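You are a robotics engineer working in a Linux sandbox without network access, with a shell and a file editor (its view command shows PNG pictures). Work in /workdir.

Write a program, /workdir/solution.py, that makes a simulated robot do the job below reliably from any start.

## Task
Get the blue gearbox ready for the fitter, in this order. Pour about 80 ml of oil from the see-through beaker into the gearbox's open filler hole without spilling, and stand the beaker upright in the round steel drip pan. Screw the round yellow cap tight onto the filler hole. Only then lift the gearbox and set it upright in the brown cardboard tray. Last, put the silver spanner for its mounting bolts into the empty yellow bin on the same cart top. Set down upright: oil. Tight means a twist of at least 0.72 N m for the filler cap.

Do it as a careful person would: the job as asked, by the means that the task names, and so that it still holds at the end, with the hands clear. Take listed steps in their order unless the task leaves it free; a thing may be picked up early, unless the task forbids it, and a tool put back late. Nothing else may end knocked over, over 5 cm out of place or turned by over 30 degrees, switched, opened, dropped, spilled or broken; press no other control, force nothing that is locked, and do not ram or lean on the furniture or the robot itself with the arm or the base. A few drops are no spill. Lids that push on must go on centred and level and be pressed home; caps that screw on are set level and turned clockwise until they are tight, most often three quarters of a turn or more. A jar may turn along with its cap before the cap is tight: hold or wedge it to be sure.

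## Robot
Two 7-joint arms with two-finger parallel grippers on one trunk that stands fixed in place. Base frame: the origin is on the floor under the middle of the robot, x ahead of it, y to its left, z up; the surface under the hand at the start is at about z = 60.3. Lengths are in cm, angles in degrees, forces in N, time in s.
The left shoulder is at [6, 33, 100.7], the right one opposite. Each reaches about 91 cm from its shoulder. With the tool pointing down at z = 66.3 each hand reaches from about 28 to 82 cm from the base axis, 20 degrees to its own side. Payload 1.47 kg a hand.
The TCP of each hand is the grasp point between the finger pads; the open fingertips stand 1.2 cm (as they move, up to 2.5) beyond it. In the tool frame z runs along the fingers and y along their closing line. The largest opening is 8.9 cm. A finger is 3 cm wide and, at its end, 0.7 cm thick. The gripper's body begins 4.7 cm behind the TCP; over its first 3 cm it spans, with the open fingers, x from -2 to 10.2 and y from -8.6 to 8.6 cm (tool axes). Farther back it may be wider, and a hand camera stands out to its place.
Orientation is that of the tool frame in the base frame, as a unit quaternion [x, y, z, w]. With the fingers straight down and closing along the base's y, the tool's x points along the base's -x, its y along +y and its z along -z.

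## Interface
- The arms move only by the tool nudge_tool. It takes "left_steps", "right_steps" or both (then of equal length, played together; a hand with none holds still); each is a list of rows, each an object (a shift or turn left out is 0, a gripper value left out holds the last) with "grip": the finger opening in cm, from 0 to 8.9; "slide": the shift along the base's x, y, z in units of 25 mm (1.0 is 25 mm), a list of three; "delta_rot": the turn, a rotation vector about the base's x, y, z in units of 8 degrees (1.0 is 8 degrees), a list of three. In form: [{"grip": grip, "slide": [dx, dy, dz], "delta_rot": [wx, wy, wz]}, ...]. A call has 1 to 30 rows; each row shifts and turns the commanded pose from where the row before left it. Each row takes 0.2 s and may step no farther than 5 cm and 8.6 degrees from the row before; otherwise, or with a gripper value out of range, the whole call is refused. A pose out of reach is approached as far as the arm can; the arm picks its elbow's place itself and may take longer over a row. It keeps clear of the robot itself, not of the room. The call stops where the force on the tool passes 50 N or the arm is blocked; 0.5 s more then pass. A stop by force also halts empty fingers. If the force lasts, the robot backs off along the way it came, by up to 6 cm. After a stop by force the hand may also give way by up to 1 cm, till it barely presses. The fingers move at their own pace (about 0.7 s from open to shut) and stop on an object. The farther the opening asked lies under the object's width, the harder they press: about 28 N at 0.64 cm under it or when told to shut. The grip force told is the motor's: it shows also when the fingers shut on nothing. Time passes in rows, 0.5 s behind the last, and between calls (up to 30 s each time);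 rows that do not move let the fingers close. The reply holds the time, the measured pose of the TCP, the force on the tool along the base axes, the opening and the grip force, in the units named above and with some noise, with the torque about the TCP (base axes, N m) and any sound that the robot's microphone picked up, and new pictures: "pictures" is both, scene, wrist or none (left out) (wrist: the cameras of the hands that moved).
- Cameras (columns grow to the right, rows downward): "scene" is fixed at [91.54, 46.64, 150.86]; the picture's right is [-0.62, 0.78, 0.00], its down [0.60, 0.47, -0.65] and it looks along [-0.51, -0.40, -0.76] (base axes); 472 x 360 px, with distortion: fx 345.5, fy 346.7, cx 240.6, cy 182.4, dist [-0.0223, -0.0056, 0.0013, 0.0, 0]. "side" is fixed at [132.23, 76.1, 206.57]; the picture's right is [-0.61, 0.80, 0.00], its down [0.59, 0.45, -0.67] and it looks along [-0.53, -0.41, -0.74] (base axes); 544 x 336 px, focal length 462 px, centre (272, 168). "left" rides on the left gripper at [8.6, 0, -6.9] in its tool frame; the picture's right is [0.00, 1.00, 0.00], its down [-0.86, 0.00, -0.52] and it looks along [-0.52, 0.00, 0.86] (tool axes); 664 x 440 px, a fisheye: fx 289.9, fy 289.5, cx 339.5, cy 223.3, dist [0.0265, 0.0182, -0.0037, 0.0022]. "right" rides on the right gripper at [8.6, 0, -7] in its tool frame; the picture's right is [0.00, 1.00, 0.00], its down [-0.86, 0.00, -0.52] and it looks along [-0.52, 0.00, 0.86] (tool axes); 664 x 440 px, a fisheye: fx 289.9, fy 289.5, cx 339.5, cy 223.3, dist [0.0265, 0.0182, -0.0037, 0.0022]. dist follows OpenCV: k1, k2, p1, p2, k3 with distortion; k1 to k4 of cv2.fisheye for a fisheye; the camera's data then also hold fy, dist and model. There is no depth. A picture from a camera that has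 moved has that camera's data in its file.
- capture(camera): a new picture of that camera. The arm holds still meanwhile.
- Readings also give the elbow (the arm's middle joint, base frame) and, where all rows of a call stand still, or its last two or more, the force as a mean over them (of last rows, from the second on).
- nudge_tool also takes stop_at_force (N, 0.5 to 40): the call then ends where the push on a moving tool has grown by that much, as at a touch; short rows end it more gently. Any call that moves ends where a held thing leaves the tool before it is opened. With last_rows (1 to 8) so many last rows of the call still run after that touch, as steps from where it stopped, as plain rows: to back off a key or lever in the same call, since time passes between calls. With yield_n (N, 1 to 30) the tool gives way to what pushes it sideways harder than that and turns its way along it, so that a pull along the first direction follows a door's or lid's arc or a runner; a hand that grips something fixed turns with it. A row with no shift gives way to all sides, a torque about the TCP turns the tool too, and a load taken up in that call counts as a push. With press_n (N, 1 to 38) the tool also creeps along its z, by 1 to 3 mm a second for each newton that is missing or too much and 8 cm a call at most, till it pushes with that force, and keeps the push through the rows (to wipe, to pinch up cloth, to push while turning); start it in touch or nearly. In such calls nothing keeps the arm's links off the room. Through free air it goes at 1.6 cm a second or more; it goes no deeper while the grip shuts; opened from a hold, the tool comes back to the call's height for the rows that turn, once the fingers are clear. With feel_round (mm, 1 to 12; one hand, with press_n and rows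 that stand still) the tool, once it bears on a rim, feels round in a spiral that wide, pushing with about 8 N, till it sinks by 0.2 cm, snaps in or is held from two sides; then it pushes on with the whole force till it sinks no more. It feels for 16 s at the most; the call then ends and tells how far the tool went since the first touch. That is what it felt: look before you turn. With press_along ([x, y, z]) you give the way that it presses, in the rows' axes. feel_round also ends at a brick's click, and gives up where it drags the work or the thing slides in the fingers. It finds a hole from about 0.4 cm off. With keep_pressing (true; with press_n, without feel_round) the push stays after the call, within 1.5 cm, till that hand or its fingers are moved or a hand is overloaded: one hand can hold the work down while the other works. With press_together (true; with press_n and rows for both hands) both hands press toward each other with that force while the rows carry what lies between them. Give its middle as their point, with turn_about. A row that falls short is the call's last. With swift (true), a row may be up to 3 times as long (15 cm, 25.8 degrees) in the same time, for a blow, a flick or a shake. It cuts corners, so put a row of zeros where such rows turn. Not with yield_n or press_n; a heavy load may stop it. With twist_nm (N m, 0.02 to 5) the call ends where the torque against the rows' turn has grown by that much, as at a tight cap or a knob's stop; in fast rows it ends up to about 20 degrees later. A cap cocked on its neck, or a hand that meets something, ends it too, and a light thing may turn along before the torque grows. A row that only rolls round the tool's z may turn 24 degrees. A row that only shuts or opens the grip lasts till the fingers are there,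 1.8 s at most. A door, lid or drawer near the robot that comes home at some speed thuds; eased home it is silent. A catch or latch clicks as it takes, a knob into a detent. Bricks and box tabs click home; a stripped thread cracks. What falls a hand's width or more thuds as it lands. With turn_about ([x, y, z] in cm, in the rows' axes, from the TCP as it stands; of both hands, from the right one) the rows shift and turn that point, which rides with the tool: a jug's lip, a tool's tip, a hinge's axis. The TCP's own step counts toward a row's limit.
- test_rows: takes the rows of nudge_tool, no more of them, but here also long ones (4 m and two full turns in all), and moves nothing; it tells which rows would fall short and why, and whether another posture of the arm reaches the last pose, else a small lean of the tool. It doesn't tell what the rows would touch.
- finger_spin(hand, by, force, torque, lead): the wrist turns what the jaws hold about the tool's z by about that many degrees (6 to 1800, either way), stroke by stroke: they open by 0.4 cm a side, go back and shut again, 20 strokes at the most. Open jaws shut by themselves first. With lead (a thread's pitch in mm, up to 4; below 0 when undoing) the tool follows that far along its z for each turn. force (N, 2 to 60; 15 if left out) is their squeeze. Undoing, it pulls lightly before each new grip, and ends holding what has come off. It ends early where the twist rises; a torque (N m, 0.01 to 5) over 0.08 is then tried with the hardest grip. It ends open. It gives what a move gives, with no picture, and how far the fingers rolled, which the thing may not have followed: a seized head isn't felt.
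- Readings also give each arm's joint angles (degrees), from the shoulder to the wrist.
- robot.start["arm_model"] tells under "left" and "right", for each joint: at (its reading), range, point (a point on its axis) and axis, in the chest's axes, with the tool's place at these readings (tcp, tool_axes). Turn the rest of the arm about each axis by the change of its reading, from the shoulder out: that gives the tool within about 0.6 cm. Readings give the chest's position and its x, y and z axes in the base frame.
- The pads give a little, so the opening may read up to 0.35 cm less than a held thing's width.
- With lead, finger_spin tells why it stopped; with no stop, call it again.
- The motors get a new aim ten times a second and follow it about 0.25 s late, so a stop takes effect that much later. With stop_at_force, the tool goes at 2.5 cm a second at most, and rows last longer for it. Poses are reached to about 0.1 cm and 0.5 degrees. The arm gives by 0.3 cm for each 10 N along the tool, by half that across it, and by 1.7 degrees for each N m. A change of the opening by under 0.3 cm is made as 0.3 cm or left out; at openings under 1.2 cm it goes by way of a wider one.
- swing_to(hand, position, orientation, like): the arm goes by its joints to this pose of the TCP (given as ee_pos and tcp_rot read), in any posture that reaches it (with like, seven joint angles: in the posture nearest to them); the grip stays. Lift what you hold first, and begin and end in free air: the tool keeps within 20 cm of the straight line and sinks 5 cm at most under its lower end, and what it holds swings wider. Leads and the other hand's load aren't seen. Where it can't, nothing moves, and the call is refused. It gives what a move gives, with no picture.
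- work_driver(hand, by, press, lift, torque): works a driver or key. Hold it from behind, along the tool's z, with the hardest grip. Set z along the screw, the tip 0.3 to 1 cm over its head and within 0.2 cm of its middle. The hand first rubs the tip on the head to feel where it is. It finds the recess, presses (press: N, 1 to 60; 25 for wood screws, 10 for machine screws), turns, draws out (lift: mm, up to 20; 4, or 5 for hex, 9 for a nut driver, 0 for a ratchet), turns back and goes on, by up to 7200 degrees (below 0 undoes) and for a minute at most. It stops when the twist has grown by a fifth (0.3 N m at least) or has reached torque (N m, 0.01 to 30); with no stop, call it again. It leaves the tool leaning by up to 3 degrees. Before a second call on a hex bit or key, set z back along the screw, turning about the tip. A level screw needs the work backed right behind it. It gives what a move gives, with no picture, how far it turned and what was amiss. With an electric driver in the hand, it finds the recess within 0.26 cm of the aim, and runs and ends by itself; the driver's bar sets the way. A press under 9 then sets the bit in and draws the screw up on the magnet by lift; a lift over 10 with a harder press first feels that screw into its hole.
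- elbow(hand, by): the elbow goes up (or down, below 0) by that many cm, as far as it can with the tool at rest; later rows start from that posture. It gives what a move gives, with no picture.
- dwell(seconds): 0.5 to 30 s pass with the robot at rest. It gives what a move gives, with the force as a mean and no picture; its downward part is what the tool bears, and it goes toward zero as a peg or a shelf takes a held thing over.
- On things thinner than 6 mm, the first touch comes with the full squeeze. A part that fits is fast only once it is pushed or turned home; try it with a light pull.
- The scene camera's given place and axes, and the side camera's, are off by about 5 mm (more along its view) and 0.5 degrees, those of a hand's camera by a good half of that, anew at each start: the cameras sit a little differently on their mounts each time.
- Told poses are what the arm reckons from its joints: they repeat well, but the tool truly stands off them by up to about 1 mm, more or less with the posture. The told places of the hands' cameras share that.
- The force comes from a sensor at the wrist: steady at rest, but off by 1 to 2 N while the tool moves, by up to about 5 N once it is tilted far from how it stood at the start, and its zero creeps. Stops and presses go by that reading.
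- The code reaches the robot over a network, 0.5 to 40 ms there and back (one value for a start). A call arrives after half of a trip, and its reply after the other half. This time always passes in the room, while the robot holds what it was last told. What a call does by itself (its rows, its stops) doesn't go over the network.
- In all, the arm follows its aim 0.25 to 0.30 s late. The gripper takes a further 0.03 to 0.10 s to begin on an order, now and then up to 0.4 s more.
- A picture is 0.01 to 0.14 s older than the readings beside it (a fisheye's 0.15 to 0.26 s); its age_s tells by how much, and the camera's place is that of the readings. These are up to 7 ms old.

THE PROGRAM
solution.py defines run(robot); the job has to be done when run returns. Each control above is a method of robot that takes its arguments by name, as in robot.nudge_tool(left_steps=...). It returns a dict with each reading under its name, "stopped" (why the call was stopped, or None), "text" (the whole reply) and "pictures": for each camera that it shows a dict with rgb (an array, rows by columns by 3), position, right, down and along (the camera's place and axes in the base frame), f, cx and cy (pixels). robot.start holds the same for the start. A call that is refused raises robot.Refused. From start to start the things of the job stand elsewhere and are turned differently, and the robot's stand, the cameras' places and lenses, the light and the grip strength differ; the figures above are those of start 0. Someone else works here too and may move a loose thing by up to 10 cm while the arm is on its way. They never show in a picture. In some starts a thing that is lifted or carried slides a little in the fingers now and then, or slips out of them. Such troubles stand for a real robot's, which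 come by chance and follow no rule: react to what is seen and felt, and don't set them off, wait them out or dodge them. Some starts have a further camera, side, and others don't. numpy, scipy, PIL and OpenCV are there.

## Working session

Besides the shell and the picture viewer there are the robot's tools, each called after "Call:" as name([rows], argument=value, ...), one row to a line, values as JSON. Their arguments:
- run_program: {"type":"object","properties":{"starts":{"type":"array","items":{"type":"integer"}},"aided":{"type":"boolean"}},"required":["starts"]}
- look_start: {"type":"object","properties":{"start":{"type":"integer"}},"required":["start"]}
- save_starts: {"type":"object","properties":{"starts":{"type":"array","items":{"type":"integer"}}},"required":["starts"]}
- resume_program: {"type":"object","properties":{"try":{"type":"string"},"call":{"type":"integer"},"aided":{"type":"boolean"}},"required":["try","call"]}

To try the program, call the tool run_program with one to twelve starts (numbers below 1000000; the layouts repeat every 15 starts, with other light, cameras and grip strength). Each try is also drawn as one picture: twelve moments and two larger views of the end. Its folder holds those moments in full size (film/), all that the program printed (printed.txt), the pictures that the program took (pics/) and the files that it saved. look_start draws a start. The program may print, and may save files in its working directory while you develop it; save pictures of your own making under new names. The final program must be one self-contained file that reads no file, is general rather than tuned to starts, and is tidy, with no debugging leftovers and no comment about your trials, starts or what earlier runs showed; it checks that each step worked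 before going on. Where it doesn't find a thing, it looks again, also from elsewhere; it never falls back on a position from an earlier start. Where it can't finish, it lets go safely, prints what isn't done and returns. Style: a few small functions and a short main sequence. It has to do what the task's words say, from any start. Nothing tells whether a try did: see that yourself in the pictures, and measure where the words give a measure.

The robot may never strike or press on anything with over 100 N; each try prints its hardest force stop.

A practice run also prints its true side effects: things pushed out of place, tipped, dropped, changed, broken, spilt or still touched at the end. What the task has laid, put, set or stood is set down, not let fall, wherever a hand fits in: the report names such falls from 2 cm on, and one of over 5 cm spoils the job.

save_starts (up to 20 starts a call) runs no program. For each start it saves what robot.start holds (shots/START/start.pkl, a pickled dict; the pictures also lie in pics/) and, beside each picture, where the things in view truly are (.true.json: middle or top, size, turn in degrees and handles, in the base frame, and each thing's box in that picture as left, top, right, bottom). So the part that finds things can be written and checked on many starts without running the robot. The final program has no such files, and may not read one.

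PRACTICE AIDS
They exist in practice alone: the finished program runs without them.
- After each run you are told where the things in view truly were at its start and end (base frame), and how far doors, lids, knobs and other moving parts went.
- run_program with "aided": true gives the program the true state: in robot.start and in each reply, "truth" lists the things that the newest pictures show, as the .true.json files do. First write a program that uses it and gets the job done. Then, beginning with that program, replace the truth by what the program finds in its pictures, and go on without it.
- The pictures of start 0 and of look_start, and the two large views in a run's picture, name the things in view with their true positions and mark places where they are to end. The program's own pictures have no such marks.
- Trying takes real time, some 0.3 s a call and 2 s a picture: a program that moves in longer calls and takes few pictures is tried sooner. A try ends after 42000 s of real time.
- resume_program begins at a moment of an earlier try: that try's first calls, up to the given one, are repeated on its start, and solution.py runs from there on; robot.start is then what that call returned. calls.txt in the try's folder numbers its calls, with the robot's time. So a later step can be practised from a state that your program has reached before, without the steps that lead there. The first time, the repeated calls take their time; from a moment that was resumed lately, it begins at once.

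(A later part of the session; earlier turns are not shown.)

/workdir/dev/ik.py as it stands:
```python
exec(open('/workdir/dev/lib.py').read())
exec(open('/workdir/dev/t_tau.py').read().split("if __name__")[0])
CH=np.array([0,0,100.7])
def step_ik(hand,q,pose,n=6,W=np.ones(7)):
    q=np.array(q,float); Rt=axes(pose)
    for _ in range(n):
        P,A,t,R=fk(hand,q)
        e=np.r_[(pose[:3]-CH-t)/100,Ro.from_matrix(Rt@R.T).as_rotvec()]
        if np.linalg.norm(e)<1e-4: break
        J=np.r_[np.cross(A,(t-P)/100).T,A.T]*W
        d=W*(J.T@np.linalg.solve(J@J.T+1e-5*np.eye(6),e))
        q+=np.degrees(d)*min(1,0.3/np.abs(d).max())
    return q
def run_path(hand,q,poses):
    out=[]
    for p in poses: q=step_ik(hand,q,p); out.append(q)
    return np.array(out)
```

```bash
cd /workdir && cat src/e_look.py src/f_oil.py
```

```text
# ---------------------------------------------------------------- finding things

CART = (20, -38), (92, 50)
SURE = {"gearbox": 1.3, "capped gearbox": 1.3, "cap": 1.8, "beaker": 1.1, "pan": 1.05, "tray": 1.6, "bin": 1.65,
        "spanner": 1.5}
VIEWPOINTS = np.array([[(47, 27, 95, 0, 0, 0), (47, -19, 95, 0, 0, 0)],
                       [(64, 22, 92, 0, 28, 0), (64, -14, 92, 0, 28, 0)],
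                       [(42, 30, 87, -70, 10, 0), (42, -22, 87, 70, 10, 0)],
                       [(62, 30, 87, -70, 10, 0), (62, -14, 87, 70, 10, 0)]], float)


def survey(cell, needed):
    """Find the things on the cart, from further viewpoints as long as a needed one is missing."""
    for arm, pose in zip(cell.arms, VIEWPOINTS[0]):
        arm.swing(pose)
    views, missing = [arm.look() for arm in cell.arms], set(cell.places)
    for poses in VIEWPOINTS[1:]:
        cell.go(dict(zip(cell.arms, poses)))
        views += [arm.look() for arm in cell.arms]
        for name in list(missing):
            place, sureness = find(views, name, *CART)
            if sureness > SURE[name]:
                cell.places[name] = place
                missing.remove(name)
        if missing.isdisjoint(needed):
            break
    cell.go({arm: arm.parked for arm in cell.arms})
    require(missing.isdisjoint(needed), "not found: " + ", ".join(missing.intersection(needed)))


def relocate(cell, name, views, lift=0.0):
    """Find a thing anew around its last place; tells whether it has moved."""
    last = cell.places[name]
    place, sureness = find(views, name, last[:2] - 12, last[:2] + 12, lift)
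    require(sureness > 0.8 * SURE[name], f"the {name} is out of sight")
    cell.places[name] = place
    return np.hypot(*(place - last)[:2]) > 1.5 or abs(wrap(place[2] - last[2])) > 6


def in_place(cell, name, views, slack=1.0):
    """Whether a thing shows where it is expected; if so, its place is made exact."""
    place, share = refine(views, name, cell.places[name])
    if share < 0.22 or np.hypot(*(place - cell.places[name])[:2]) > slack:
        return False
    cell.places[name] = place
    return True


def approach(cell, name, plan, heights=(10, 5, 0), pace=1.0):
    """Lower hands to the poses that plan(cell) gives in a thing's own axes, starting afresh if it has moved."""
    for _ in range(4):
        poses = plan(cell)
        lift = CRUISE - min(pose[2] for pose in poses.values())
        for arm, pose in poses.items():
            arm.travel(beside(pose, cell.places[name], lift), pace)
        if relocate(cell, name, [arm.look() for arm in poses]):
            continue
        for height in heights:
            paths = {arm: arm.path_to(beside(pose, cell.places[name], height)) for arm, pose in poses.items()}
            if cell.play(paths, 0.25, stop_at_force=5) or not in_place(cell, name, [arm.look() for arm in poses]):
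                break
        else:
            cell.go({arm: beside(pose, cell.places[name], heights[-1]) for arm, pose in poses.items()}, 0.1)
            return poses
    raise Failed(f"the hands do not get to the {name}")


def calibrate_cameras(cell):
    """Measure how each camera sits on its hand, from views of the gearbox from all sides."""
    def model(values):
        return np.concatenate([HOLE, SHOULDER]) + [at(values, 0), np.zeros(3)], values[2:]

    for arm in cell.arms:
        views = []
        for yaw, height, *offset in ((-110, 18, 0, 0), (-110, 6, 0, 0), (-10, 6, -5, 4), (70, 6, 0, 0),
                                     (110, 18, -5, -5)):
            hole = at(cell.places["gearbox"], NECK_TOP)
            bearing = arm.bearing(hole)
            arm.go(aim(hole + turn(bearing) @ [*offset, height], bearing + yaw))
            views.append(arm.look())
            if len(views) == 1:
                relocate(cell, "gearbox", views)
        arm.park()
        guesses = stack(*cell.places["gearbox"][:2], *grid(*[np.linspace(-0.6, 0.6, 4)] * 2), 0, 0, 0, 0)
        fits = [fit_outline(views, model, guess, [1, 1, 0.5, 0.5, 0.5, 0.3, 0.3, 0.3], (16, 10, 5, 3, 2))
                for guess in guesses]
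        values, shares = max(fits, key=lambda fit: fit[1].mean())
        require(shares.min() > 0.6, f"the {arm.name} camera's views of the gearbox do not agree")
        arm.mount = values[2:]


# ---------------------------------------------------------------- the oil

DOSE = 80                            # ml
CLING = 11                           # ml: oil is thick, so this much more stays in the beaker than its lean allows
BEAKER_TILT = 45                     # of the hand that holds the beaker upright; its camera looks into it
RIM_IN_HAND = np.array([0.5, 0, 2.8]) @ frame(0, BEAKER_TILT)
RIM = np.concatenate([ring(3.37, 0, count=48), ring(RIM_RADIUS, 0, count=48)])


def bore(depth):
    """The beaker's inner radius at a depth below its rim."""
    return 3.4 - depth / 30


def volume_below(depth, lean=0.0):
    """What the beaker holds below a level that meets its lower wall at this depth, when it leans."""
    depths = np.linspace(depth, BEAKER_HEIGHT - 0.3, 200)
    chord = np.clip((bore(0) - (depths - depth) / np.tan(np.radians(lean) + 1e-9)) / bore(depths), -1, 1)
    return np.mean(bore(depths) ** 2 * (np.arccos(chord) - chord * np.sqrt(1 - chord ** 2))) * np.ptp(depths)


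def lean_keeping(volume):
    """The lean at which the beaker keeps just this volume."""
    return brentq(lambda lean: volume_below(0, lean) - max(volume, 1), 0, 89.9)


class HeldBeaker:
    """How the beaker sits in the hand: the middle of its rim, and the hand's tilt at which it stands upright."""

    def __init__(self, arm):
        self.arm, self.rim, self.tilt = arm, RIM_IN_HAND, BEAKER_TILT

    def placed(self, outline, rim, tilt):
        """An outline, given from the middle of the rim, in the base frame."""
        hand = axes(self.arm.pose)
        middle = self.arm.pose[:3] + rim @ hand.T
        return outline @ frame(0, tilt) @ hand.T + np.stack([middle, 0 * middle], -2)[..., None, :, :]

    def find_rim(self, view):
        shifts = stack(*grid(np.arange(-0.8, 1.5, 0.1), np.arange(-0.3, 0.31, 0.1), np.arange(-2.5, 0.7, 0.08)))
        rims = RIM_IN_HAND + shifts @ frame(0, BEAKER_TILT)
        contrast = np.linalg.norm(view.contrast(self.placed(RIM[::2], rims, self.tilt)), axis=-1)
        self.rim, shares = fit_outline([view], lambda rim: (self.placed(RIM, rim, self.tilt), None),
                                       rims[np.minimum(contrast, 0.1).mean(-1).argmax()], 1, (3, 2))
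        require(shares[0] > 0.4 and np.linalg.norm(self.rim - RIM_IN_HAND) < 1.3, "the beaker has slid in the hand")

    def measure(self):
        """The oil in the upright beaker. Its dark edge shows the level's depth, and how the beaker leans."""
        def level(x, y, depth):
            return self.placed(ring(bore(depth), -depth, x, y, count=48), self.rim, self.arm.pose[4])

        self.arm.cell.call("dwell", seconds=2)
        view = self.arm.look()
        self.find_rim(view)
        guesses = np.array(grid(np.arange(-1.5, 1.51, 0.1), np.arange(-0.3, 0.31, 0.1), np.arange(2, 11.5, 0.1)))
        darker = np.sqrt(np.maximum(view.contrast(level(*guesses))[..., 0], 0)).mean(-1)
        (x, _, depth), shares = fit_outline([view], lambda v: (level(*v), None), guesses[:, darker.argmax()], 1, (2, 2))
        require(shares[0] > 0.7, "the oil's level does not show")
        self.tilt = self.arm.pose[4] - np.degrees(x / depth)
        return volume_below(depth)

    def standing(self, place, floor, yaw):
        """The hand's pose when the beaker stands on a floor."""
        return aim(at(place, TABLE + floor + BEAKER_HEIGHT), yaw, self.tilt, 0, self.rim)

    def pouring(self, hole, yaw, lean):
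        """Hand poses that keep the beaker's lip over the filler hole, as low as the housing allows."""
        slope = np.tan(np.radians(np.maximum(lean, 0.1)))
        height = np.minimum(0.6 + np.maximum(2.7 / slope, BODY_RADIUS / slope - 3.4),
                            1.5 + (BEAKER_HEIGHT + 0.5) * np.cos(np.radians(lean)))
        lip = self.rim + RIM_RADIUS * frame(0, self.tilt)[0]
        return aim(at(hole, NECK_TOP + height) - ahead(yaw, 0.3), yaw, self.tilt - lean, 0, lip)


def plan_beaker_grasp(cell, name="beaker"):
    """The pose in which the left hand holds the upright beaker where the named thing stands."""
    grasps = HeldBeaker(cell.left).standing(np.zeros(2), 0, np.arange(0, 360, 5))
    poses = beside(grasps, cell.places[name])
    room = cell.room(carried(hand_shape(OPEN), poses), skip=["beaker", "pan"])
    cost = tight(room) + 2 * cell.left.strain(poses)
    return {cell.left: grasps[cheapest(cost, "hold the beaker")]}


def plan_pour(cell):
    """The hand's pose, in the gearbox's axes, from which the beaker is leant over the filler hole."""
    leans = np.array([0, 25, 35, 45, 55, 65, 80])
    pours = HeldBeaker(cell.left).pouring(np.zeros(2), np.arange(0, 360, 5)[:, None], leans)
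    poses = beside(pours, cell.places["gearbox"])
    wall = ring(3.4, np.array([0, -3, -6, -9, -12]), count=12)[..., 0, :].reshape(-1, 3)
    points = carried(np.concatenate([hand_shape(7), wall @ frame(0, BEAKER_TILT) + RIM_IN_HAND]), poses)
    room = np.minimum(cell.room(points, skip=["beaker", "gearbox"]),
                      clearance(points, FEET_AND_BOSS + SHAFTS, cell.places["gearbox"]))
    return {cell.left: pours[cheapest((tight(room) + cell.left.strain(poses)).max(1), "pour")][0]}


def bring_beaker(cell, name, plan):
    """Carry the beaker to above its planned pose at a thing, after a look from where it does not hide that."""
    arm = cell.left
    for _ in range(4):
        grasp = plan(cell)[arm]
        pose = cruising(beside(grasp, cell.places[name]))
        lookouts = aim(at(cell.places[name], pose[2]) + ahead(pose[3] + np.arange(90, 271, 15), 24), *pose[3:])
        arm.travel(lookouts[(arm.strain(lookouts) + arm.crosses(lookouts, pose)).argmin()], GENTLE)
        if not relocate(cell, name, [arm.look()]):
            return arm.travel(beside(grasp, cell.places[name]), GENTLE)
    raise Failed(f"the beaker does not get to the {name}")


def pour(cell, beaker, volume, amount):
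    """Pour an amount of the beaker's volume into the filler hole below its lip."""
    def lean_to(lean, pace):
        poses = beaker.pouring(cell.places["gearbox"], yaw, np.linspace(beaker.tilt - arm.pose[4], lean, 40)[1:])
        cell.follow({arm: np.array([arm.pose, *poses])}, pace)

    arm, yaw, brink = cell.left, cell.left.pose[3], lean_keeping(volume) - 8
    try:
        lean_to(brink, GENTLE)
        view = arm.look()
        beaker.find_rim(view)
        require(in_place(cell, "gearbox", [view]), "the gearbox has moved")
        lean_to(lean_keeping(volume - amount - CLING), 0.12)
        cell.call("dwell", seconds=6)
        lean_to(brink, 0.4)
    finally:
        lean_to(0, GENTLE)


def stand_beaker(cell, beaker):
    """Stand the held beaker in the middle of the pan."""
    arm = cell.left
    bring_beaker(cell, "pan", lambda c: plan_beaker_grasp(c, "pan"))
    beaker.measure()
    arm.set_down(beaker.standing(cell.places["pan"], FLOOR, arm.pose[3]), OPEN, clear=8)
    cell.places["beaker"] = cell.places["pan"]
    views = [arm.look()]
    relocate(cell, "beaker", views, FLOOR)
    relocate(cell, "pan", views)
    require(np.hypot(*(cell.places["beaker"] - cell.places["pan"])[:2]) < 2.8, "the beaker is not in the pan")


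def pour_oil(cell):
    arm, beaker = cell.left, HeldBeaker(cell.left)
    arm.grip(OPEN)
    approach(cell, "beaker", plan_beaker_grasp)
    arm.take_up(6.9, GENTLE)
    bring_beaker(cell, "gearbox", plan_pour)
    for _ in range(6):
        volume = beaker.measure()
        cell.oil_at_start = cell.oil_at_start or volume
        lacking = DOSE - (cell.oil_at_start - volume)
        if lacking < 6:
            return stand_beaker(cell, beaker)
        pour(cell, beaker, volume, lacking - 1)
    raise Failed("the oil does not flow as it should")
```

```bash
cd /workdir && cat src/g_cap.py src/h_carry.py src/i_spanner.py src/j_main.py
```

```text
# ---------------------------------------------------------------- the cap

CAP_WIDTH, TIGHT = 6.35, 0.9         # cm, N m
CAP_GRIP = 0.7                       # the grasp point above the cap's top
CAP_TRAVEL = 0.4                     # from lying on the neck to tight
STROKE = 280                         # the most that the hand turns clockwise with one grip


def plan_from_above(cell, name, z, stroke=0):
    """The best pose of the right hand, pointing down, over a thing's middle, with room for a clockwise stroke."""
    grasps = aim(np.array([0, 0, z]), np.arange(0, 360, 10)[:, None] - np.linspace(0, stroke, 25))
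    poses = beside(grasps, cell.places[name])
    cost = tight(cell.room(carried(hand_shape(OPEN), poses), skip=[name])) + cell.right.strain(poses)
    return {cell.right: grasps[cheapest(cost.max(1), f"reach the {name}")][0]}


def find_held_cap(arm):
    """The middle of the held cap's top, in the tool frame."""
    def model(offset):
        return ring(CAP_RADIUS, 0, count=60) + [carried(offset[None], arm.pose)[0], np.zeros(3)], None

    offset, shares = fit_outline([arm.look()], model, [0, 0, CAP_GRIP], 0.5, (16, 10, 6, 3, 2))
    require(arm.holds(CAP_WIDTH) and shares[0] > 0.6, "the cap does not sit right in the hand")
    return offset


def set_cap_on(cell):
    """Set the cap level on the filler neck; gives the pose from which to turn it."""
    arm = cell.right
    approach(cell, "cap", lambda c: plan_from_above(c, "cap", TABLE + 1.5 + CAP_GRIP))
    arm.take_up(CAP_WIDTH)
    grasp = approach(cell, "gearbox", lambda c: plan_from_above(c, "gearbox", CAP_TOP + CAP_GRIP, STROKE), (10, 6, 3.4))
    start = beside(grasp[arm], cell.places["gearbox"])
    seat = aim(at(start, CAP_TOP + CAP_TRAVEL), start[3], offset=find_held_cap(arm))
    arm.go(raised(seat, 1.5), 0.2)
    require(arm.touch_down(2.2), "the cap does not meet the neck")
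    if arm.pose[2] - seat[2] > 0.35:
        cell.call("nudge_tool", right_steps=[{}] * 5, press_n=8, feel_round=4)
    require(arm.holds(CAP_WIDTH) and abs(arm.pose[2] - seat[2]) < 0.35, "the cap does not sit on the neck")
    arm.grip(8)
    arm.taken_from = None
    cell.places["capped gearbox"] = cell.places.pop("gearbox")
    del cell.places["cap"]
    return start


def fit_cap(cell):
    """Set the cap on the filler neck and run it down the thread until it begins to bite."""
    arm = cell.right
    arm.grip(OPEN)
    if "cap" in cell.places:
        start = set_cap_on(cell)
    else:
        approach(cell, "capped gearbox", lambda c: plan_from_above(c, "capped gearbox", CAP_TOP + CAP_GRIP, STROKE))
        start = arm.pose
    for _ in range(4):
        arm.go(start, 1.1)
        arm.grip(0)
        require(arm.holds(CAP_WIDTH), "the hand has missed the cap")
        stroke = np.linspace(start, start - [0, 0, 0, STROKE, 0, 0])
        bites = cell.play({arm: stroke}, 1, press_n=10, twist_nm=0.25)
        arm.grip(8)
        if bites:
            arm.rise()
            return relocate(cell, "capped gearbox", [arm.look()])
    raise Failed("the cap does not catch the thread")


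def plan_tightening(cell):
    """Poses in the gearbox's axes: of one hand on a shaft, then of the other on the cap."""
    shaft, tilt, roll = grid([0, 90], [30, 45, 55, 65], [-30, -15, 0, 15, 30])
    holds = aim(ahead(shaft, np.where(shaft, 9.4, 11.3), TABLE + 5.6), shaft + 180, tilt, roll, (0, 0, 1.2))
    turns = aim(np.array([0, 0, CAP_TOP + CAP_GRIP]), np.arange(0, 360, 10)[:, None] - [0, 20, 40])
    place = cell.places["capped gearbox"]
    hold_poses, turn_poses = beside(holds, place), beside(turns, place)
    hold_points, turn_points = carried(hand_shape(5), hold_poses), carried(hand_shape(8), turn_poses)
    room = np.minimum(cell.room(hold_points, skip=["capped gearbox"]), 3 * clearance(hold_points, HOUSING + FEET_AND_BOSS, place))
    apart = np.array([[cdist(a, b.reshape(-1, 3)).min() for b in turn_points] for a in hold_points])
    wrists = hold_poses[:, :3] - 25 * axes(hold_poses)[..., 2]
    cost = np.array([(tight(room) + holder.strain(hold_poses) + abs(roll) / 100
                      + 8 * tight(15 + holder.side * (wrists[:, 1] - place[1])))[:, None]
                     + 2 * tight(apart - 2) + turner.strain(turn_poses).max(1)
                     for holder, turner in (cell.arms, cell.arms[::-1])])
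    holder, hold, turning = cheapest(cost, "hold the gearbox")
    plan = {cell.arms[holder]: holds[hold], cell.arms[1 - holder]: turns[turning, 0]}
    for arm, width in zip(plan, (5, 8)):
        arm.grip(width)
    return plan


def tighten_cap(cell):
    """Hold the gearbox by a shaft and turn the cap until it is tight."""
    holder, turner = approach(cell, "capped gearbox", plan_tightening)
    holder.grip(0)
    require(0.8 < holder.read("gripper_width") < 2.8, "the hand has missed the shaft")
    start, twist = turner.pose, 0
    for _ in range(10):
        zero = turner.read("torque")[2]
        turner.grip(0)
        require(turner.holds(CAP_WIDTH), "the hand has missed the cap")
        while twist < TIGHT and start[3] - turner.pose[3] < 40:
            step = 1 if twist > 0.3 else 2.5
            cell.call("nudge_tool", **{f"{turner.name}_steps": [{"delta_rot": [0, 0, -step / 8]}, {}, {}]})
            twist = turner.read("torque")[2] - zero
        turner.grip(8)
        if twist >= TIGHT:
            break
        turner.go(start)
    holder.grip(5)
    for arm in (turner, holder):
        arm.rise()
    require(twist >= TIGHT, "the cap does not get tight")


# ---------------------------------------------------------------- the gearbox

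WEIGHT = 21.5                        # N: too much for one hand, so one takes the cap and the other a shaft
OPENINGS = OPEN, 3.8                 # of the hand at the cap and of the hand at the shaft
STAND_OFF = 3                        # hands come down and leave this far behind their grips
LOW, OVER_WALL, ALOFT = 2.5, 7, 19   # lifts above the cart
ELBOW_OUT = [-15, 45, 25, -25, 0, -25, 0]     # spares the shoulder
FOOTPRINT = np.concatenate([oblong(TABLE, 8.4, 5, 1.5)[:, 0], ring(BODY_RADIUS, TABLE)[:, 0],
                            stack([10.5, 12.6, 0, 0], [0, 0, 8, 11], TABLE + 3.7)])


def carrying_grasps():
    """Poses in the gearbox's axes: on the cap, on a shaft, and the cost of each pair of them."""
    caps = aim(np.array([0, 0, CAP_TOP]), *grid(np.arange(0, 360, 10), [0, 20, 40, 55]))
    shaft, tilt, roll = grid([0, 90], [-44, -32, -18, 34, 45, 56, 66], np.arange(-48, 49, 12))
    shafts = aim(ahead(shaft, np.where(shaft, 8.6, 10.9), TABLE + 5), shaft + 180 * (tilt > 0), tilt, roll, (0, 0, 1.2))
    cap_hands, shaft_hands = (carried(hand_shape(width), poses) for width, poses in zip(OPENINGS, (caps, shafts)))
    apart = np.array([[cdist(a, b).min() for b in shaft_hands] for a in cap_hands])
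    return caps, shafts, 3 * tight(apart - 3.5) + 0.1 * tight(clearance(shaft_hands, HOUSING + FEET_AND_BOSS))


CAP_GRASPS, SHAFT_GRASPS, CROWDING = carrying_grasps()


def footprints(places):
    return FOOTPRINT @ np.swapaxes(turn(places[..., 2]), -1, -2) + at(places, 0)[..., None, :]


def tray_room(cell, places, within=True):
    """The least distance of the gearbox from the tray's wall, seen from above."""
    return clearance(footprints(places) * [1, 1, 0] + [0, 0, TABLE], SOLIDS["tray"], cell.places["tray"], within)


def tray_spots(cell, yaw):
    """The two places in which the gearbox fits the tray, each turned the short way from this yaw."""
    yaws = yaw + wrap(cell.places["tray"][2] + np.array([0, 180]) - yaw)
    nearer = -0.7 * np.cos(np.radians(yaws))
    return at(cell.places["tray"][:2] + (turn(yaws) @ stack(nearer - 2.1, -2.7, 0)[..., None])[:, :2, 0], yaws)


def route(cell, here, there):
    """The gearbox's stations (x, y, yaw, lift) from one place to another: low, unless they come near the tray."""
    places = np.linspace(here, there, 2 + int(max(np.hypot(*(there - here)[:2]) / 4, abs(there - here)[2] / 10)))
    lift = OVER_WALL if tray_room(cell, places, within=False).min() < 3 else LOW
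    floors = FLOOR * (tray_room(cell, places) > -2)
    return np.c_[[here, *places, there], [floors[0], *[lift] * len(places), floors[-1]]]


def rehearse(arm, grasps, stations):
    """For each grasp: the cost of a route to the arm, the arm's posture above its start, and its links on the way."""
    aloft = np.linspace([0, 0, 0, ALOFT], 0, 3, endpoint=False)
    stations = np.concatenate([stations[0] + aloft, stations, stations[-1] + aloft[::-1]])
    poses = beside(grasps, stations[:, None], stations[:, 3:])
    joints, _ = arm.linkage.reach(arm.plain_posture(poses[-1]) + ELBOW_OUT, poses[-1], 20)
    cost, links = 0, []
    for pose in poses[::-1]:
        before, (joints, miss) = joints, arm.linkage.reach(joints, pose, 4)
        cost = np.maximum(cost, 10 * tight(arm.linkage.strength(joints) - WEIGHT / 2) + 20 * miss
                          + 20 * tight(arm.linkage.leeway(joints) - 10) + 20 * tight(68 - abs(joints[:, 3] - 90))
                          + 5 * tight(172 - abs(arm.twist(pose))) + 1.5 * (joints[:, 0] / 90) ** 2
                          + (abs(joints - before).max(1) / 25) ** 2)
        links.append(arm.linkage.links(joints)[0][:, 3:7])
    return cost + (grasps[:, 4] / 60) ** 2, joints, np.stack(links, 1)


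def best_grips(cell, here, there):
    """The cost of a carry, and for the hand at the cap and the one at a shaft: its grasp and its first posture."""
    stations, best = route(cell, here, there), (np.inf, None)
    hands = carried(hand_shape(OPENINGS[1]), beside(SHAFT_GRASPS[:, None], stations, stations[:, 3]))
    load = footprints(stations[1:]) + stack(0, 0, stations[1:, 3:])
    room = sum(tight(cell.room(points, skip=["capped gearbox"])).max(-1) for points in (hands, load)) / 2
    for upper, lower in (cell.arms, cell.arms[::-1]):
        cap_cost, cap_joints, cap_links = rehearse(upper, CAP_GRASPS, stations)
        shaft_cost, shaft_joints, shaft_links = rehearse(lower, SHAFT_GRASPS, stations)
        cost = cap_cost[:, None] + shaft_cost + room + CROWDING
        caps, shafts = np.unravel_index(cost.argsort(None)[:300], cost.shape)
        apart = np.linalg.norm(cap_links[caps, :, :, None] - shaft_links[shafts, :, None], axis=-1).min((1, 2, 3))
        cost = cost[caps, shafts] + 10 * tight(apart - 17)
        cap, shaft = caps[cost.argmin()], shafts[cost.argmin()]
        if cost.min() < best[0]:
            best = cost.min(), {upper: (CAP_GRASPS[cap], cap_joints[cap]), lower: (SHAFT_GRASPS[shaft], shaft_joints[shaft])}
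    return best


def plan_carry(cell):
    """The next place for the gearbox: in the tray or, if it has to be turned far, first on the way there."""
    here = cell.places["capped gearbox"]
    goals = tray_spots(cell, here[2])
    plans = [(best_grips(cell, here, goal)[0], *goal) for goal in goals]
    stages = [(at(here + way * (goal - here), goal[2] + swivel), goal)
              for goal in goals for way in (0.15, 0.4) for swivel in (-40, 0, 40)]
    for cost, *stage in sorted((best_grips(cell, stage, goal)[0], *stage) for stage, goal in stages):
        for hops in (1, 2):
            if cost + 4 * hops < min(plans)[0]:
                spot = here + (stage - here) / hops
                plans.append((cost + hops * (2 + best_grips(cell, here, spot)[0] / 3), *spot))
    plans = np.array(plans)
    return plans[cheapest(plans[:, 0] / 2, "carry the gearbox")][1:]


def plan_grips(cell, goal):
    """Swing the hands to above their grips for a carry; gives their poses just behind these."""
    here = cell.places["capped gearbox"]
    cost, grips = best_grips(cell, here, goal)
    require(cost < 40, "there is no room to carry the gearbox")
    for (arm, (grasp, posture)), width in zip(grips.items(), OPENINGS):
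        arm.grip(width)
        arm.swing(beside(backed_off(grasp, STAND_OFF), here, ALOFT), posture)
    return {arm: backed_off(grasp, STAND_OFF) for arm, (grasp, _) in grips.items()}


class HeldGearbox:
    """The gearbox between the hand at its cap and the hand at a shaft."""

    def __init__(self, cell, grasps):
        self.cell, self.grasps = cell, grasps
        self.upper, self.lower = grasps
        self.unloaded = {arm: arm.read("force")[2] for arm in grasps}

    def station(self):
        """The gearbox's (x, y, yaw, lift), by where the hands are."""
        shaft, shaft_at_rest = complex(*(self.lower.pose - self.upper.pose)[:2]), complex(*self.grasps[self.lower][:2])
        lift = min(arm.pose[2] - grasp[2] for arm, grasp in self.grasps.items())
        return np.r_[self.upper.pose[:2], np.angle(shaft / shaft_at_rest, deg=True), lift]

    def held(self):
        return self.upper.holds(CAP_WIDTH) and 0.8 < self.lower.read("gripper_width") < 2.8

    def move(self, stations, pace, **options):
        """Move on through these stations; tells whether the motion was stopped."""
        stations = np.array([self.station(), *stations])
        stations[:, 2] = np.unwrap(stations[:, 2], period=360)
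        paths = {arm: beside(grasp, stations, stations[:, 3]) for arm, grasp in self.grasps.items()}
        return self.cell.play(paths, pace, **options)

    def haul(self, stations):
        """Lift the gearbox to the first of these stations and carry it to the last, making up for the arms' sag."""
        for leg in (stations[:1], stations[:1], *np.array_split(stations[1:], (len(stations) + 2) // 4)):
            require(not self.move(leg, GENTLE), f"the carry was stopped: {self.cell.reply['stopped']}")
            require(self.held(), "the gearbox has slipped")

    def land(self):
        """Lower the gearbox until the hands bear nothing; gives its station."""
        self.move([[*self.station()[:3], FLOOR + 0.5]], 0.2, stop_at_force=6)
        for _ in range(12):
            self.cell.call("dwell", seconds=0.5)
            loads = {arm: self.unloaded[arm] - arm.read("force")[2] for arm in self.grasps}
            if max(loads.values()) < 2:
                break
            self.cell.play({arm: arm.path_to(raised(arm.pose, -0.04 * load)) for arm, load in loads.items()}, 0.1)
        return self.station()


def carry_gearbox(cell, goal):
    """Carry the gearbox to a place with both hands; if that fails on the way, back to where it stood."""
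    grasps = approach(cell, "capped gearbox", lambda c: plan_grips(c, goal), (10, 4, 0))
    here = cell.places["capped gearbox"]
    grasps = {arm: backed_off(pose, -STAND_OFF) for arm, pose in grasps.items()}
    cell.go({arm: beside(grasp, here) for arm, grasp in grasps.items()}, 0.2, stop_at_force=8)
    cell.call("dwell", seconds=0.5)
    gearbox = HeldGearbox(cell, grasps)
    cell.call("nudge_tool", left_steps=[{"grip": 0}], right_steps=[{"grip": 0}])
    try:
        require(gearbox.held(), "the hands have missed the gearbox")
        gearbox.haul(route(cell, here, goal)[1:-1])
        if tray_room(cell, goal) > 0:
            require(in_place(cell, "tray", [arm.look() for arm in grasps]), "the tray has moved")
        require(gearbox.land()[3] < FLOOR + 1, "something is in the way of the gearbox")
    except Failed:
        if gearbox.upper.holds(CAP_WIDTH) and gearbox.station()[3] > 1:
            now = gearbox.station()[:3]
            gearbox.move(route(cell, now, at(here, now[2] + wrap(here[2] - now[2])))[1:-1], GENTLE)
            gearbox.land()
        raise
    finally:
        cell.places["capped gearbox"] = gearbox.station()[:3]
        cell.call("nudge_tool", **{f"{arm.name}_steps": [{"grip": width}] for arm, width in zip(grasps, OPENINGS)})
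        cell.play({arm: np.array([arm.pose, backed_off(arm.pose, STAND_OFF)]) for arm in grasps}, 0.2)
        cell.play({arm: np.array([arm.pose, raised(arm.pose, ALOFT)]) for arm in grasps}, GENTLE)


def pack_gearbox(cell):
    for _ in range(4):
        if tray_room(cell, cell.places["capped gearbox"]) > -0.3:
            return
        carry_gearbox(cell, plan_carry(cell))
        views = [arm.look() for arm in cell.arms]
        relocate(cell, "capped gearbox", views)
        if tray_room(cell, cell.places["capped gearbox"]) > -5:
            relocate(cell, "tray", views)
        for arm in cell.arms:
            arm.park()
    raise Failed("the gearbox does not get into the tray")


# ---------------------------------------------------------------- the spanner

def plan_spanner(cell):
    """The left hand's pose in the spanner's axes, and its pose in the bin's axes for laying it down."""
    arm, best = cell.left, []
    ends = stack(*grid([-10.4, 10.4], [-1.6, 1.6], [TABLE]))
    for flip, tilt in zip(*grid([0, 180], [0, 12])):
        corner = (-1.5 if tilt else 0, 0, fingertip(4))
        grasp = aim(np.array([0, 0, TABLE]), flip, tilt, 0, corner)
        x, y, yaw, roll = grid(np.arange(-4, 4.1), np.arange(-4, 4.1, 2), np.arange(0, 360, 15), [-24, -12, 0, 12, 24])
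        drops = aim(stack(x, y, TABLE + FLOOR), yaw, tilt, roll, corner)
        pick, poses = beside(grasp, cell.places["spanner"]), beside(drops, cell.places["bin"])
        shape = np.concatenate([hand_shape(4), (ends - grasp[:3]) @ axes(grasp)])
        cost = (tight(cell.room(carried(hand_shape(4), pick), skip=["spanner"])) + arm.strain(pick) + tilt / 12
                + tight(cell.room(carried(shape, poses), skip=["spanner"])) + arm.strain(poses)
                + abs(roll) / 40)
        best.append((cost.min(), grasp, drops[cost.argmin()]))
    return best[cheapest(np.array([plan[0] for plan in best]), "move the spanner")[0]][1:]


def spanner_in_bin(cell):
    """Look down into the bin; tells whether the spanner lies there."""
    arm, over = cell.left, at(cell.places["bin"], TABLE + 32)
    arm.travel(aim(over - ahead(arm.bearing(over), 10), arm.bearing(over), 28))
    views = [arm.look()]
    relocate(cell, "bin", views)
    middle = cell.places["bin"][:2]
    return find(views, "spanner", middle - 7, middle + 7, FLOOR)[1] > SURE["spanner"]


def stow_spanner(cell):
    arm = cell.left
    if spanner_in_bin(cell):
        return
    if cell.places["spanner"] is None:
        survey(cell, ["spanner"])
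    arm.grip(4)
    approach(cell, "spanner", lambda c: {arm: plan_spanner(c)[0]}, heights=(10, 4, 1))
    drop = beside(plan_spanner(cell)[1], cell.places["bin"])
    require(arm.touch_down(1.6), "the fingers do not meet the cart")
    arm.go(raised(arm.pose, 0.1), 0.1)
    cell.places["spanner"] = None
    arm.take_up(1.3)
    arm.travel(drop)
    arm.go(raised(drop, 16))
    require(in_place(cell, "bin", [arm.look()], slack=2), "the bin has moved")
    require(arm.holds(1.3), "the spanner has slipped out")
    arm.set_down(drop, 3, clear=15, force=6)
    require(spanner_in_bin(cell), "the spanner does not show in the bin")


# ---------------------------------------------------------------- the job

STEPS = [("set up the cameras", calibrate_cameras, ["gearbox", "beaker", "pan", "bin", "tray"]),
         ("pour the oil and stand the beaker in the pan", pour_oil, ["gearbox", "beaker", "pan"]),
         ("screw the cap on", fit_cap, ["gearbox", "cap", "capped gearbox"]),
         ("tighten the cap", tighten_cap, ["capped gearbox"]),
         ("set the gearbox in the tray", pack_gearbox, ["capped gearbox", "tray"]),
         ("put the spanner into the bin", stow_spanner, ["bin"])]


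def get_clear(cell):
    for action in (Arm.let_go, Arm.rise, Arm.park):
        for arm in cell.arms:
            try:
                action(arm)
            except Failed as failure:
                print(f"The {arm.name} hand cannot get clear: {failure}")


def attempt(cell, what, step, needed):
    """Do a step; where it fails, get clear, look at everything afresh and try again."""
    for retry in range(4):
        try:
            if retry or any(cell.places.get(name, 0) is None for name in needed):
                survey(cell, needed)
            step(cell)
            return True
        except Failed as failure:
            print(f"Could not {what}: {failure}")
        finally:
            get_clear(cell)
    return False


def run(robot):
    cell = Cell(robot)
    for index, step in enumerate(STEPS):
        if not attempt(cell, *step):
            print("Not done:", "; ".join(what for what, _, _ in STEPS[index:]))
            return
    print("The job is done.")
```

```bash
cd /workdir && cat dev/log.py; echo ------; cat dev/x3.py; echo ------; cat dev/x5.py; echo -----; cat dev/lg.sh; echo -----; cat dev/ed.py; echo ----; cat dev/t_carry.py; echo ----; cat dev/base2.py; echo ---; cat dev/lib.py; ls runs
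```

```text
import pickle, time, sys, traceback
np.set_printoptions(precision=2,suppress=True,linewidth=200)
_F=open('log.txt','w')
def say(*a): _F.write(' '.join(map(str,a))+'\n'); _F.flush()
_print=print
def print(*a,**k): _print(*a,**k); say('>>>',*a)
LOG=[]; TRUTH={}; RAW={}; CALLS=[0]
TN={'worm gearbox':'gearbox','filler cap':'cap','oil beaker':'beaker','cleaning pan':'pan','kit tray':'tray','parts bin':'bin','spanner':'spanner'}
def _truth(r):
    for t in r.get('truth') or []:
        if 'top' in t: t=dict(t,centre=t['top'],name={'wash beaker':'cleaning pan'}.get(t['name'],t['name']))
        if 'centre' in t and t['name'] in TN:
            n=TN[t['name']]; c=np.array(t['centre'][:2]); RAW[n]=t
            if n=='gearbox': c=c-turn(t['yaw'])[:2,:2]@[2.1,2.7]
            p=np.r_[c,t['yaw']+90*(n=='bin')]
            if n in TRUTH and np.hypot(*(p-TRUTH[n])[:2])>.5 and n not in HELD: say('   TRUTH',n,TRUTH[n],'->',p,'z',t['centre'][2])
            TRUTH[n]=p
HELD={'beaker','cap'}
def _who(k=2):
    return '/'.join(f.name for f in traceback.extract_stack()[:-k] if f.name not in ('<module>','run','attempt','<genexpr>','<dictcomp>','<lambda>','<listcomp>','_w','_run','main','go','follow','play') and 'solution' in f.filename)
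def _look(self):
    self.cell.call("dwell", seconds=0.5)
    r=self.cell.robot.capture(camera=self.name); CALLS[0]+=1; _truth(r)
    v=View(r["pictures"][self.name], self.mount); v.idx=len(LOG)
    LOG.append(dict(pic=r["pictures"][self.name],hand=self.name,pose=self.pose,mount=self.mount,truth=dict(TRUTH),raw=dict(RAW),who=_who(),call=CALLS[0],places=dict(self.cell.places),width=self.read('gripper_width')))
    return v
Arm.look=_look
def _err(name,p):
    t=TRUTH.get(name.replace('capped ',''))
    if t is None: return p
    e=p-t; per=LOOKS[name][0]; e[2]=(e[2]+per/2)%per-per/2 if per else 0
    return f'err {e}'
_find,_refine=find,refine; _depth=[0]
def find(views,name,*a):
    _depth[0]=1; t=time.process_time(); p,s=_find(views,name,*a); _depth[0]=0
    say(f'  FIND {name} {_who(1)} v{views[-1].idx} z{LOG[views[-1].idx]["pose"][2]:.0f} {_err(name,p)} sure {s:.2f} ({time.process_time()-t:.1f}s)'); return p,s
def refine(views,name,*a):
    p,s=_refine(views,name,*a)
    if not _depth[0]: say(f'  REFINE {name} {_who(1)} v{views[-1].idx} z{LOG[views[-1].idx]["pose"][2]:.0f} {_err(name,p)} share {s:.2f}')
    return p,s
_call=Cell.call
def call(self,tool,**k):
    t0=time.time(); _call(self,tool,**k); CALLS[0]+=1
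    if tool=='dwell' and k['seconds']<1 and 'haul' not in _who(): return
    r=self.reply; s=f"#{CALLS[0]} t{r['clock']:.0f} r{time.time()-t0:.0f} {_who()} {tool if tool!='nudge_tool' else ''}"
    for a in self.arms:
        if f'{a.name}_steps' in k or k.get('hand')==a.name or tool=='dwell':
            s+=f" | {a.name[0].upper()}{len(k.get(a.name+'_steps',''))} {np.round(a.pose,1).tolist()} F{r[a.name+'_force']} T{r[a.name+'_torque']} w{r[a.name+'_gripper_width']} g{r[a.name+'_grasp_force']} q{np.round(a.read('joint angles')).astype(int).tolist()}"
    say(s.replace(', ',' '))
    tail=r['text'].split('chest axes')[-1].split('\n')[1:]
    if tail or r['stopped']: say('   NOTE',r['stopped'],'|',' '.join(tail)[:500])
Cell.call=call
def _spy(name):
    f=globals()[name]
    def _w(*a,**k):
        o=f(*a,**k); say('  ',name.upper(),{x.name:p for x,p in o.items()} if isinstance(o,dict) else o); return o
    globals()[name]=_w
for _n in ('plan_pour','plan_carry','plan_grips','plan_tightening','find_held_cap','plan_spanner'): _spy(_n)
_measure=HeldBeaker.measure
def measure(self):
    v=_measure(self); say('   MEASURE %.1f'%v,'rim',self.rim@frame(0,45).T,'pitch %.1f'%(self.tilt-45),'true',RAW.get('beaker',{}).get('tilt')); return v
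HeldBeaker.measure=measure
_cheapest=cheapest
def cheapest(c,w): say(f'   cost {c.min():.1f} {w}'); return _cheapest(c,w)
_run=run
def run(robot):
    t0=time.time()
    try: (globals().get('trial') or _run)(robot)
    except Exception: print(traceback.format_exc()[-700:])
    pickle.dump(LOG,open('log.pkl','wb')); print('real',round(time.time()-t0),'calls',CALLS[0],'pics',len(LOG))

_fo=fit_outline
def fit_outline(*a,**k):
    o=_fo(*a,**k); w=_who(1)
    if 'refine' not in w: say('  FIT',w,o)
    return o
------
DOSE=0; SQUEEZE=24
def trial(robot):
    cell=Cell(robot)
    for what,step,needed in STEPS:
        for retry in range(2):
            try:
                if retry or any(cell.places.get(name,0) is None for name in needed): survey(cell,needed)
                step(cell); break
            except Failed as f: print(f'Could not {what}: {f}')
            finally: get_clear(cell)
        else:
            if step not in (pack_gearbox,): return
------
def run(robot):
    r=robot.start
    def show(x): print(x['clock'],x['right_ee_pos'],round(Rotation.from_quat(x['right_tcp_rot']).as_euler('ZYX',degrees=True)[0],1),x['right_force'],x['right_torque'],x['right_gripper_width'],(x['stopped'] or '')[:90],[ (q.get('centre'),q.get('yaw'),q.get('tilt')) for q in x.get('truth') or [] if 'gear' in q['name'] or 'cap' in q['name']])
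    show(robot.capture(camera='right')|r)
    for i in range(14):
        x=robot.nudge_tool(right_steps=[{'delta_rot':[0,0,-2.5/8]}]*2,twist_nm=.25,pictures='wrist'); show(x)
        if x['stopped']: break
-----
#!/bin/bash
# usage: lg.sh 021_start1 pattern [before] [after] [width]
grep -v "NOTE None | stops so far: [0-9]* *$" /workdir/runs/$1/log.txt | sed -e 's/trial\///' -e 's/pack_gearbox\/carry_gearbox\//pg\//' | grep -E -B${3:-0} -A${4:-0} "$2" | cut -c1-${5:-330}
-----
def sub(f,a,b):
    s=open('/workdir/src/'+f).read(); assert s.count(a)==1,(f,a,s.count(a)); open('/workdir/src/'+f,'w').write(s.replace(a,b))
----
exec(open('/workdir/dev/t_goal.py').read().split("if __name__")[0])
def sim(c,st,G):
    s=''
    fine=np.concatenate([np.linspace(a,b,4)[:-1] for a,b in zip(st,st[1:])]+[st[-1:]])
    for k,(a,(g,q)) in enumerate(G.items()):
        P=beside(g,fine,fine[:,3]); p0=raised(backed_off(P[0],3),ALOFT)
        q=step_ik(a.name,q,p0,80)
        Q=run_path(a.name,q,np.concatenate([np.linspace(p0,P[0],8),P]))[8:]
        tq=np.max([abs(tau(a.name,x,np.array([0,0,-(13,11)[k]]),np.zeros(3))+grav(a.name,x)) for x in Q],0)
        s+=f' | {a.name[0]} {g[3]%360:.0f},{g[4]:.0f},{g[5]:.0f} q{Q[0].round().astype(int).tolist()} q4>{Q[:,3].min():.0f} lee{a.linkage.leeway(Q).min():.0f} dq{abs(np.diff(Q,axis=0)).max():.0f} t{tq[1:4]}'.replace(', ',' ')
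    return s
if __name__=='__main__':
  extra=[float(x) for x in sys.argv[1:]] or [0]
  for n,t in T.items():
   for e in extra:
    c=mk(t); c.places['capped gearbox'][2]+=e
    for i in range(4):
        t0=time.time(); h=c.places['capped gearbox']
        try: g=plan_carry(c)
        except Failed as f: print(n,e,f); break
        st=route(c,h,g); cost,G=best_grips(c,h,g); done=tray_room(c,g)>0
        print(n,'TRAY' if done else 'hop ',h,g,f'c{cost:.1f} {time.time()-t0:.0f}s',sim(c,st,G),flush=True)
        c.places['capped gearbox']=g
        if done: break
----
def setup(robot):
    cell=Cell(robot); _truth(robot.start)
    cell.places={k:v.copy() for k,v in TRUTH.items()}
    for k in ('cap','beaker','pan'):
        if k in cell.places: cell.places[k][2]=0
    for a in cell.arms: a.swing(a.parked)
    return cell
def use_truth():
    global relocate,in_place
    def relocate(cell,name,views,lift=0):
        last=cell.places[name]; t=TRUTH[name.replace('capped ','')].copy()
        if not LOOKS[name][0]: t[2]=0
        cell.places[name]=t
        return np.hypot(*(last-t)[:2])>1.5
    def in_place(cell,name,views,lift=0):
        return not relocate(cell,name,views)
---
import sys,glob,pickle,time; sys.path[:0]=['/workdir/dev','/workdir']
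exec(''.join(open(f).read() for f in sorted(glob.glob('/workdir/src/*.py'))))
np.set_printoptions(precision=2,suppress=True,linewidth=170)
002_start0
003_start0
004_start0
005_start0
006_start0
007_start0
008_start2
008_start3
010_start0
011_start1
011_start10
011_start11
011_start12
011_start2
011_start3
011_start4
011_start5
011_start6
011_start7
011_start8
011_start9
012_start13
012_start14
013_start3
014_start10
014_start11
014_start12
014_start13
014_start2
014_start4
014_start7
014_start8
015_start0
015_start1
015_start10
015_start11
015_start12
015_start14
015_start2
015_start4
015_start5
015_start6
015_start7
015_start9
016_start2
016_start8
017_start2
017_start8
018_start0
018_start10
018_start11
018_start12
018_start13
018_start2
018_start3
018_start5
018_start6
018_start7
018_start8
018_start9
019_start12
020_start12
021_start0
021_start1
021_start10
021_start12
021_start13
021_start14
021_start2
021_start3
021_start5
021_start6
021_start7
021_start9
022_start1
023_start10
024_start1
```

```bash
cd /workdir && sed -n 120,140p runs/021_start1/calls.txt | cut -c1-250; ls runs/021_start1 runs/024*; cat dev/t_plan.py
```

```text
120 203.0 s nudge_tool
121 204.7 s nudge_tool
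122 211.1 s nudge_tool
123 217.5 s nudge_tool
124 218.8 s nudge_tool
125 224.6 s nudge_tool
126 230.4 s nudge_tool
127 232.1 s nudge_tool
128 234.5 s nudge_tool
129 235.5 s nudge_tool
130 237.0 s nudge_tool
131 238.0 s dwell
132 238.1 s capture
133 239.4 s nudge_tool
134 241.8 s swing_to
135 242.9 s nudge_tool
136 243.9 s nudge_tool
137 249.9 s nudge_tool
138 254.2 s nudge_tool
139 255.3 s dwell
140 255.3 s capture
runs/021_start1:
calls.txt
film
film.png
log.pkl
log.txt
pics
printed.txt
solution.py

runs/024_start1:
calls.txt
film
film.png
pics
printed.txt
solution.py
exec(open('/workdir/dev/lib.py').read())
T=pickle.load(open('/workdir/dev/truths.pkl','rb'))
exec(open("/workdir/dev/ik.py").read())
class R: start={"chest position":[0,0,100.7],"arm_model":M}
Arm.grip=lambda s,w:None
_c=cheapest; last=[]
def cheapest(c,w): last.append(round(float(c.min()),1)); return _c(c,w)
np.set_printoptions(precision=0)
for n,t in T.items():
    c=Cell(R); c.places={k:np.array(v) for k,v in t.items()}; c.places['bin'][2]+=90
    for k in ('cap','beaker','pan'): c.places[k][2]=0
    out=[]; t0=time.time(); last.clear()
    def tr(f):
        try: return f()
        except Failed as e: return str(e)
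    if 'oil' in sys.argv:
        out+=[tr(lambda:plan_beaker_grasp(c)[c.left][3]),tr(lambda:plan_pour(c)[c.left][3]),tr(lambda:plan_beaker_grasp(c,'pan')[c.left][3])]
    c.places['beaker']=c.places['pan']
    if 'cap' in sys.argv: out+=[tr(lambda:plan_from_above(c,'cap',62.6)[c.right][3]),tr(lambda:plan_from_above(c,'gearbox',73.6,STROKE)[c.right][3])]
    c.places['capped gearbox']=c.places.pop('gearbox'); del c.places['cap']
    if 'cap' in sys.argv: out+=[tr(lambda:{a.name:beside(p,c.places['capped gearbox'])[3:] for a,p in plan_tightening(c).items()})]
    if 'carry' in sys.argv:
        out+=[c.places['capped gearbox'],c.places['tray']]
        for i in range(3):
            r=tr(lambda:plan_slide(c)); out.append(r)
            if r is None or isinstance(r,str): break
            c.places['capped gearbox']=at(r,max(r[2],c.places['capped gearbox'][2]-STROKE))
        g=plan_goal(c,c.places['capped gearbox'][2])[0]
        r=tr(lambda:plan_squeeze(c))
        out+=['goal',g,'%.1f'%tray_room(c,g)]+([r] if isinstance(r,str) else [np.array([wrap(p[3]+180),wrap(p[3]+g[2]),a.spare_reach(beside(p,g)),a.spare_reach(cruising(beside(p,c.places['capped gearbox'])))]) for a,p in r.items()])
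        c.places['capped gearbox']=g
    else: c.places['capped gearbox']=c.places['tray']
    if 'spanner' in sys.argv: out+=[tr(lambda:plan_spanner(c))]
    print(n,round(time.time()-t0,1),last,*[str(o).replace('array','') for o in out])
```

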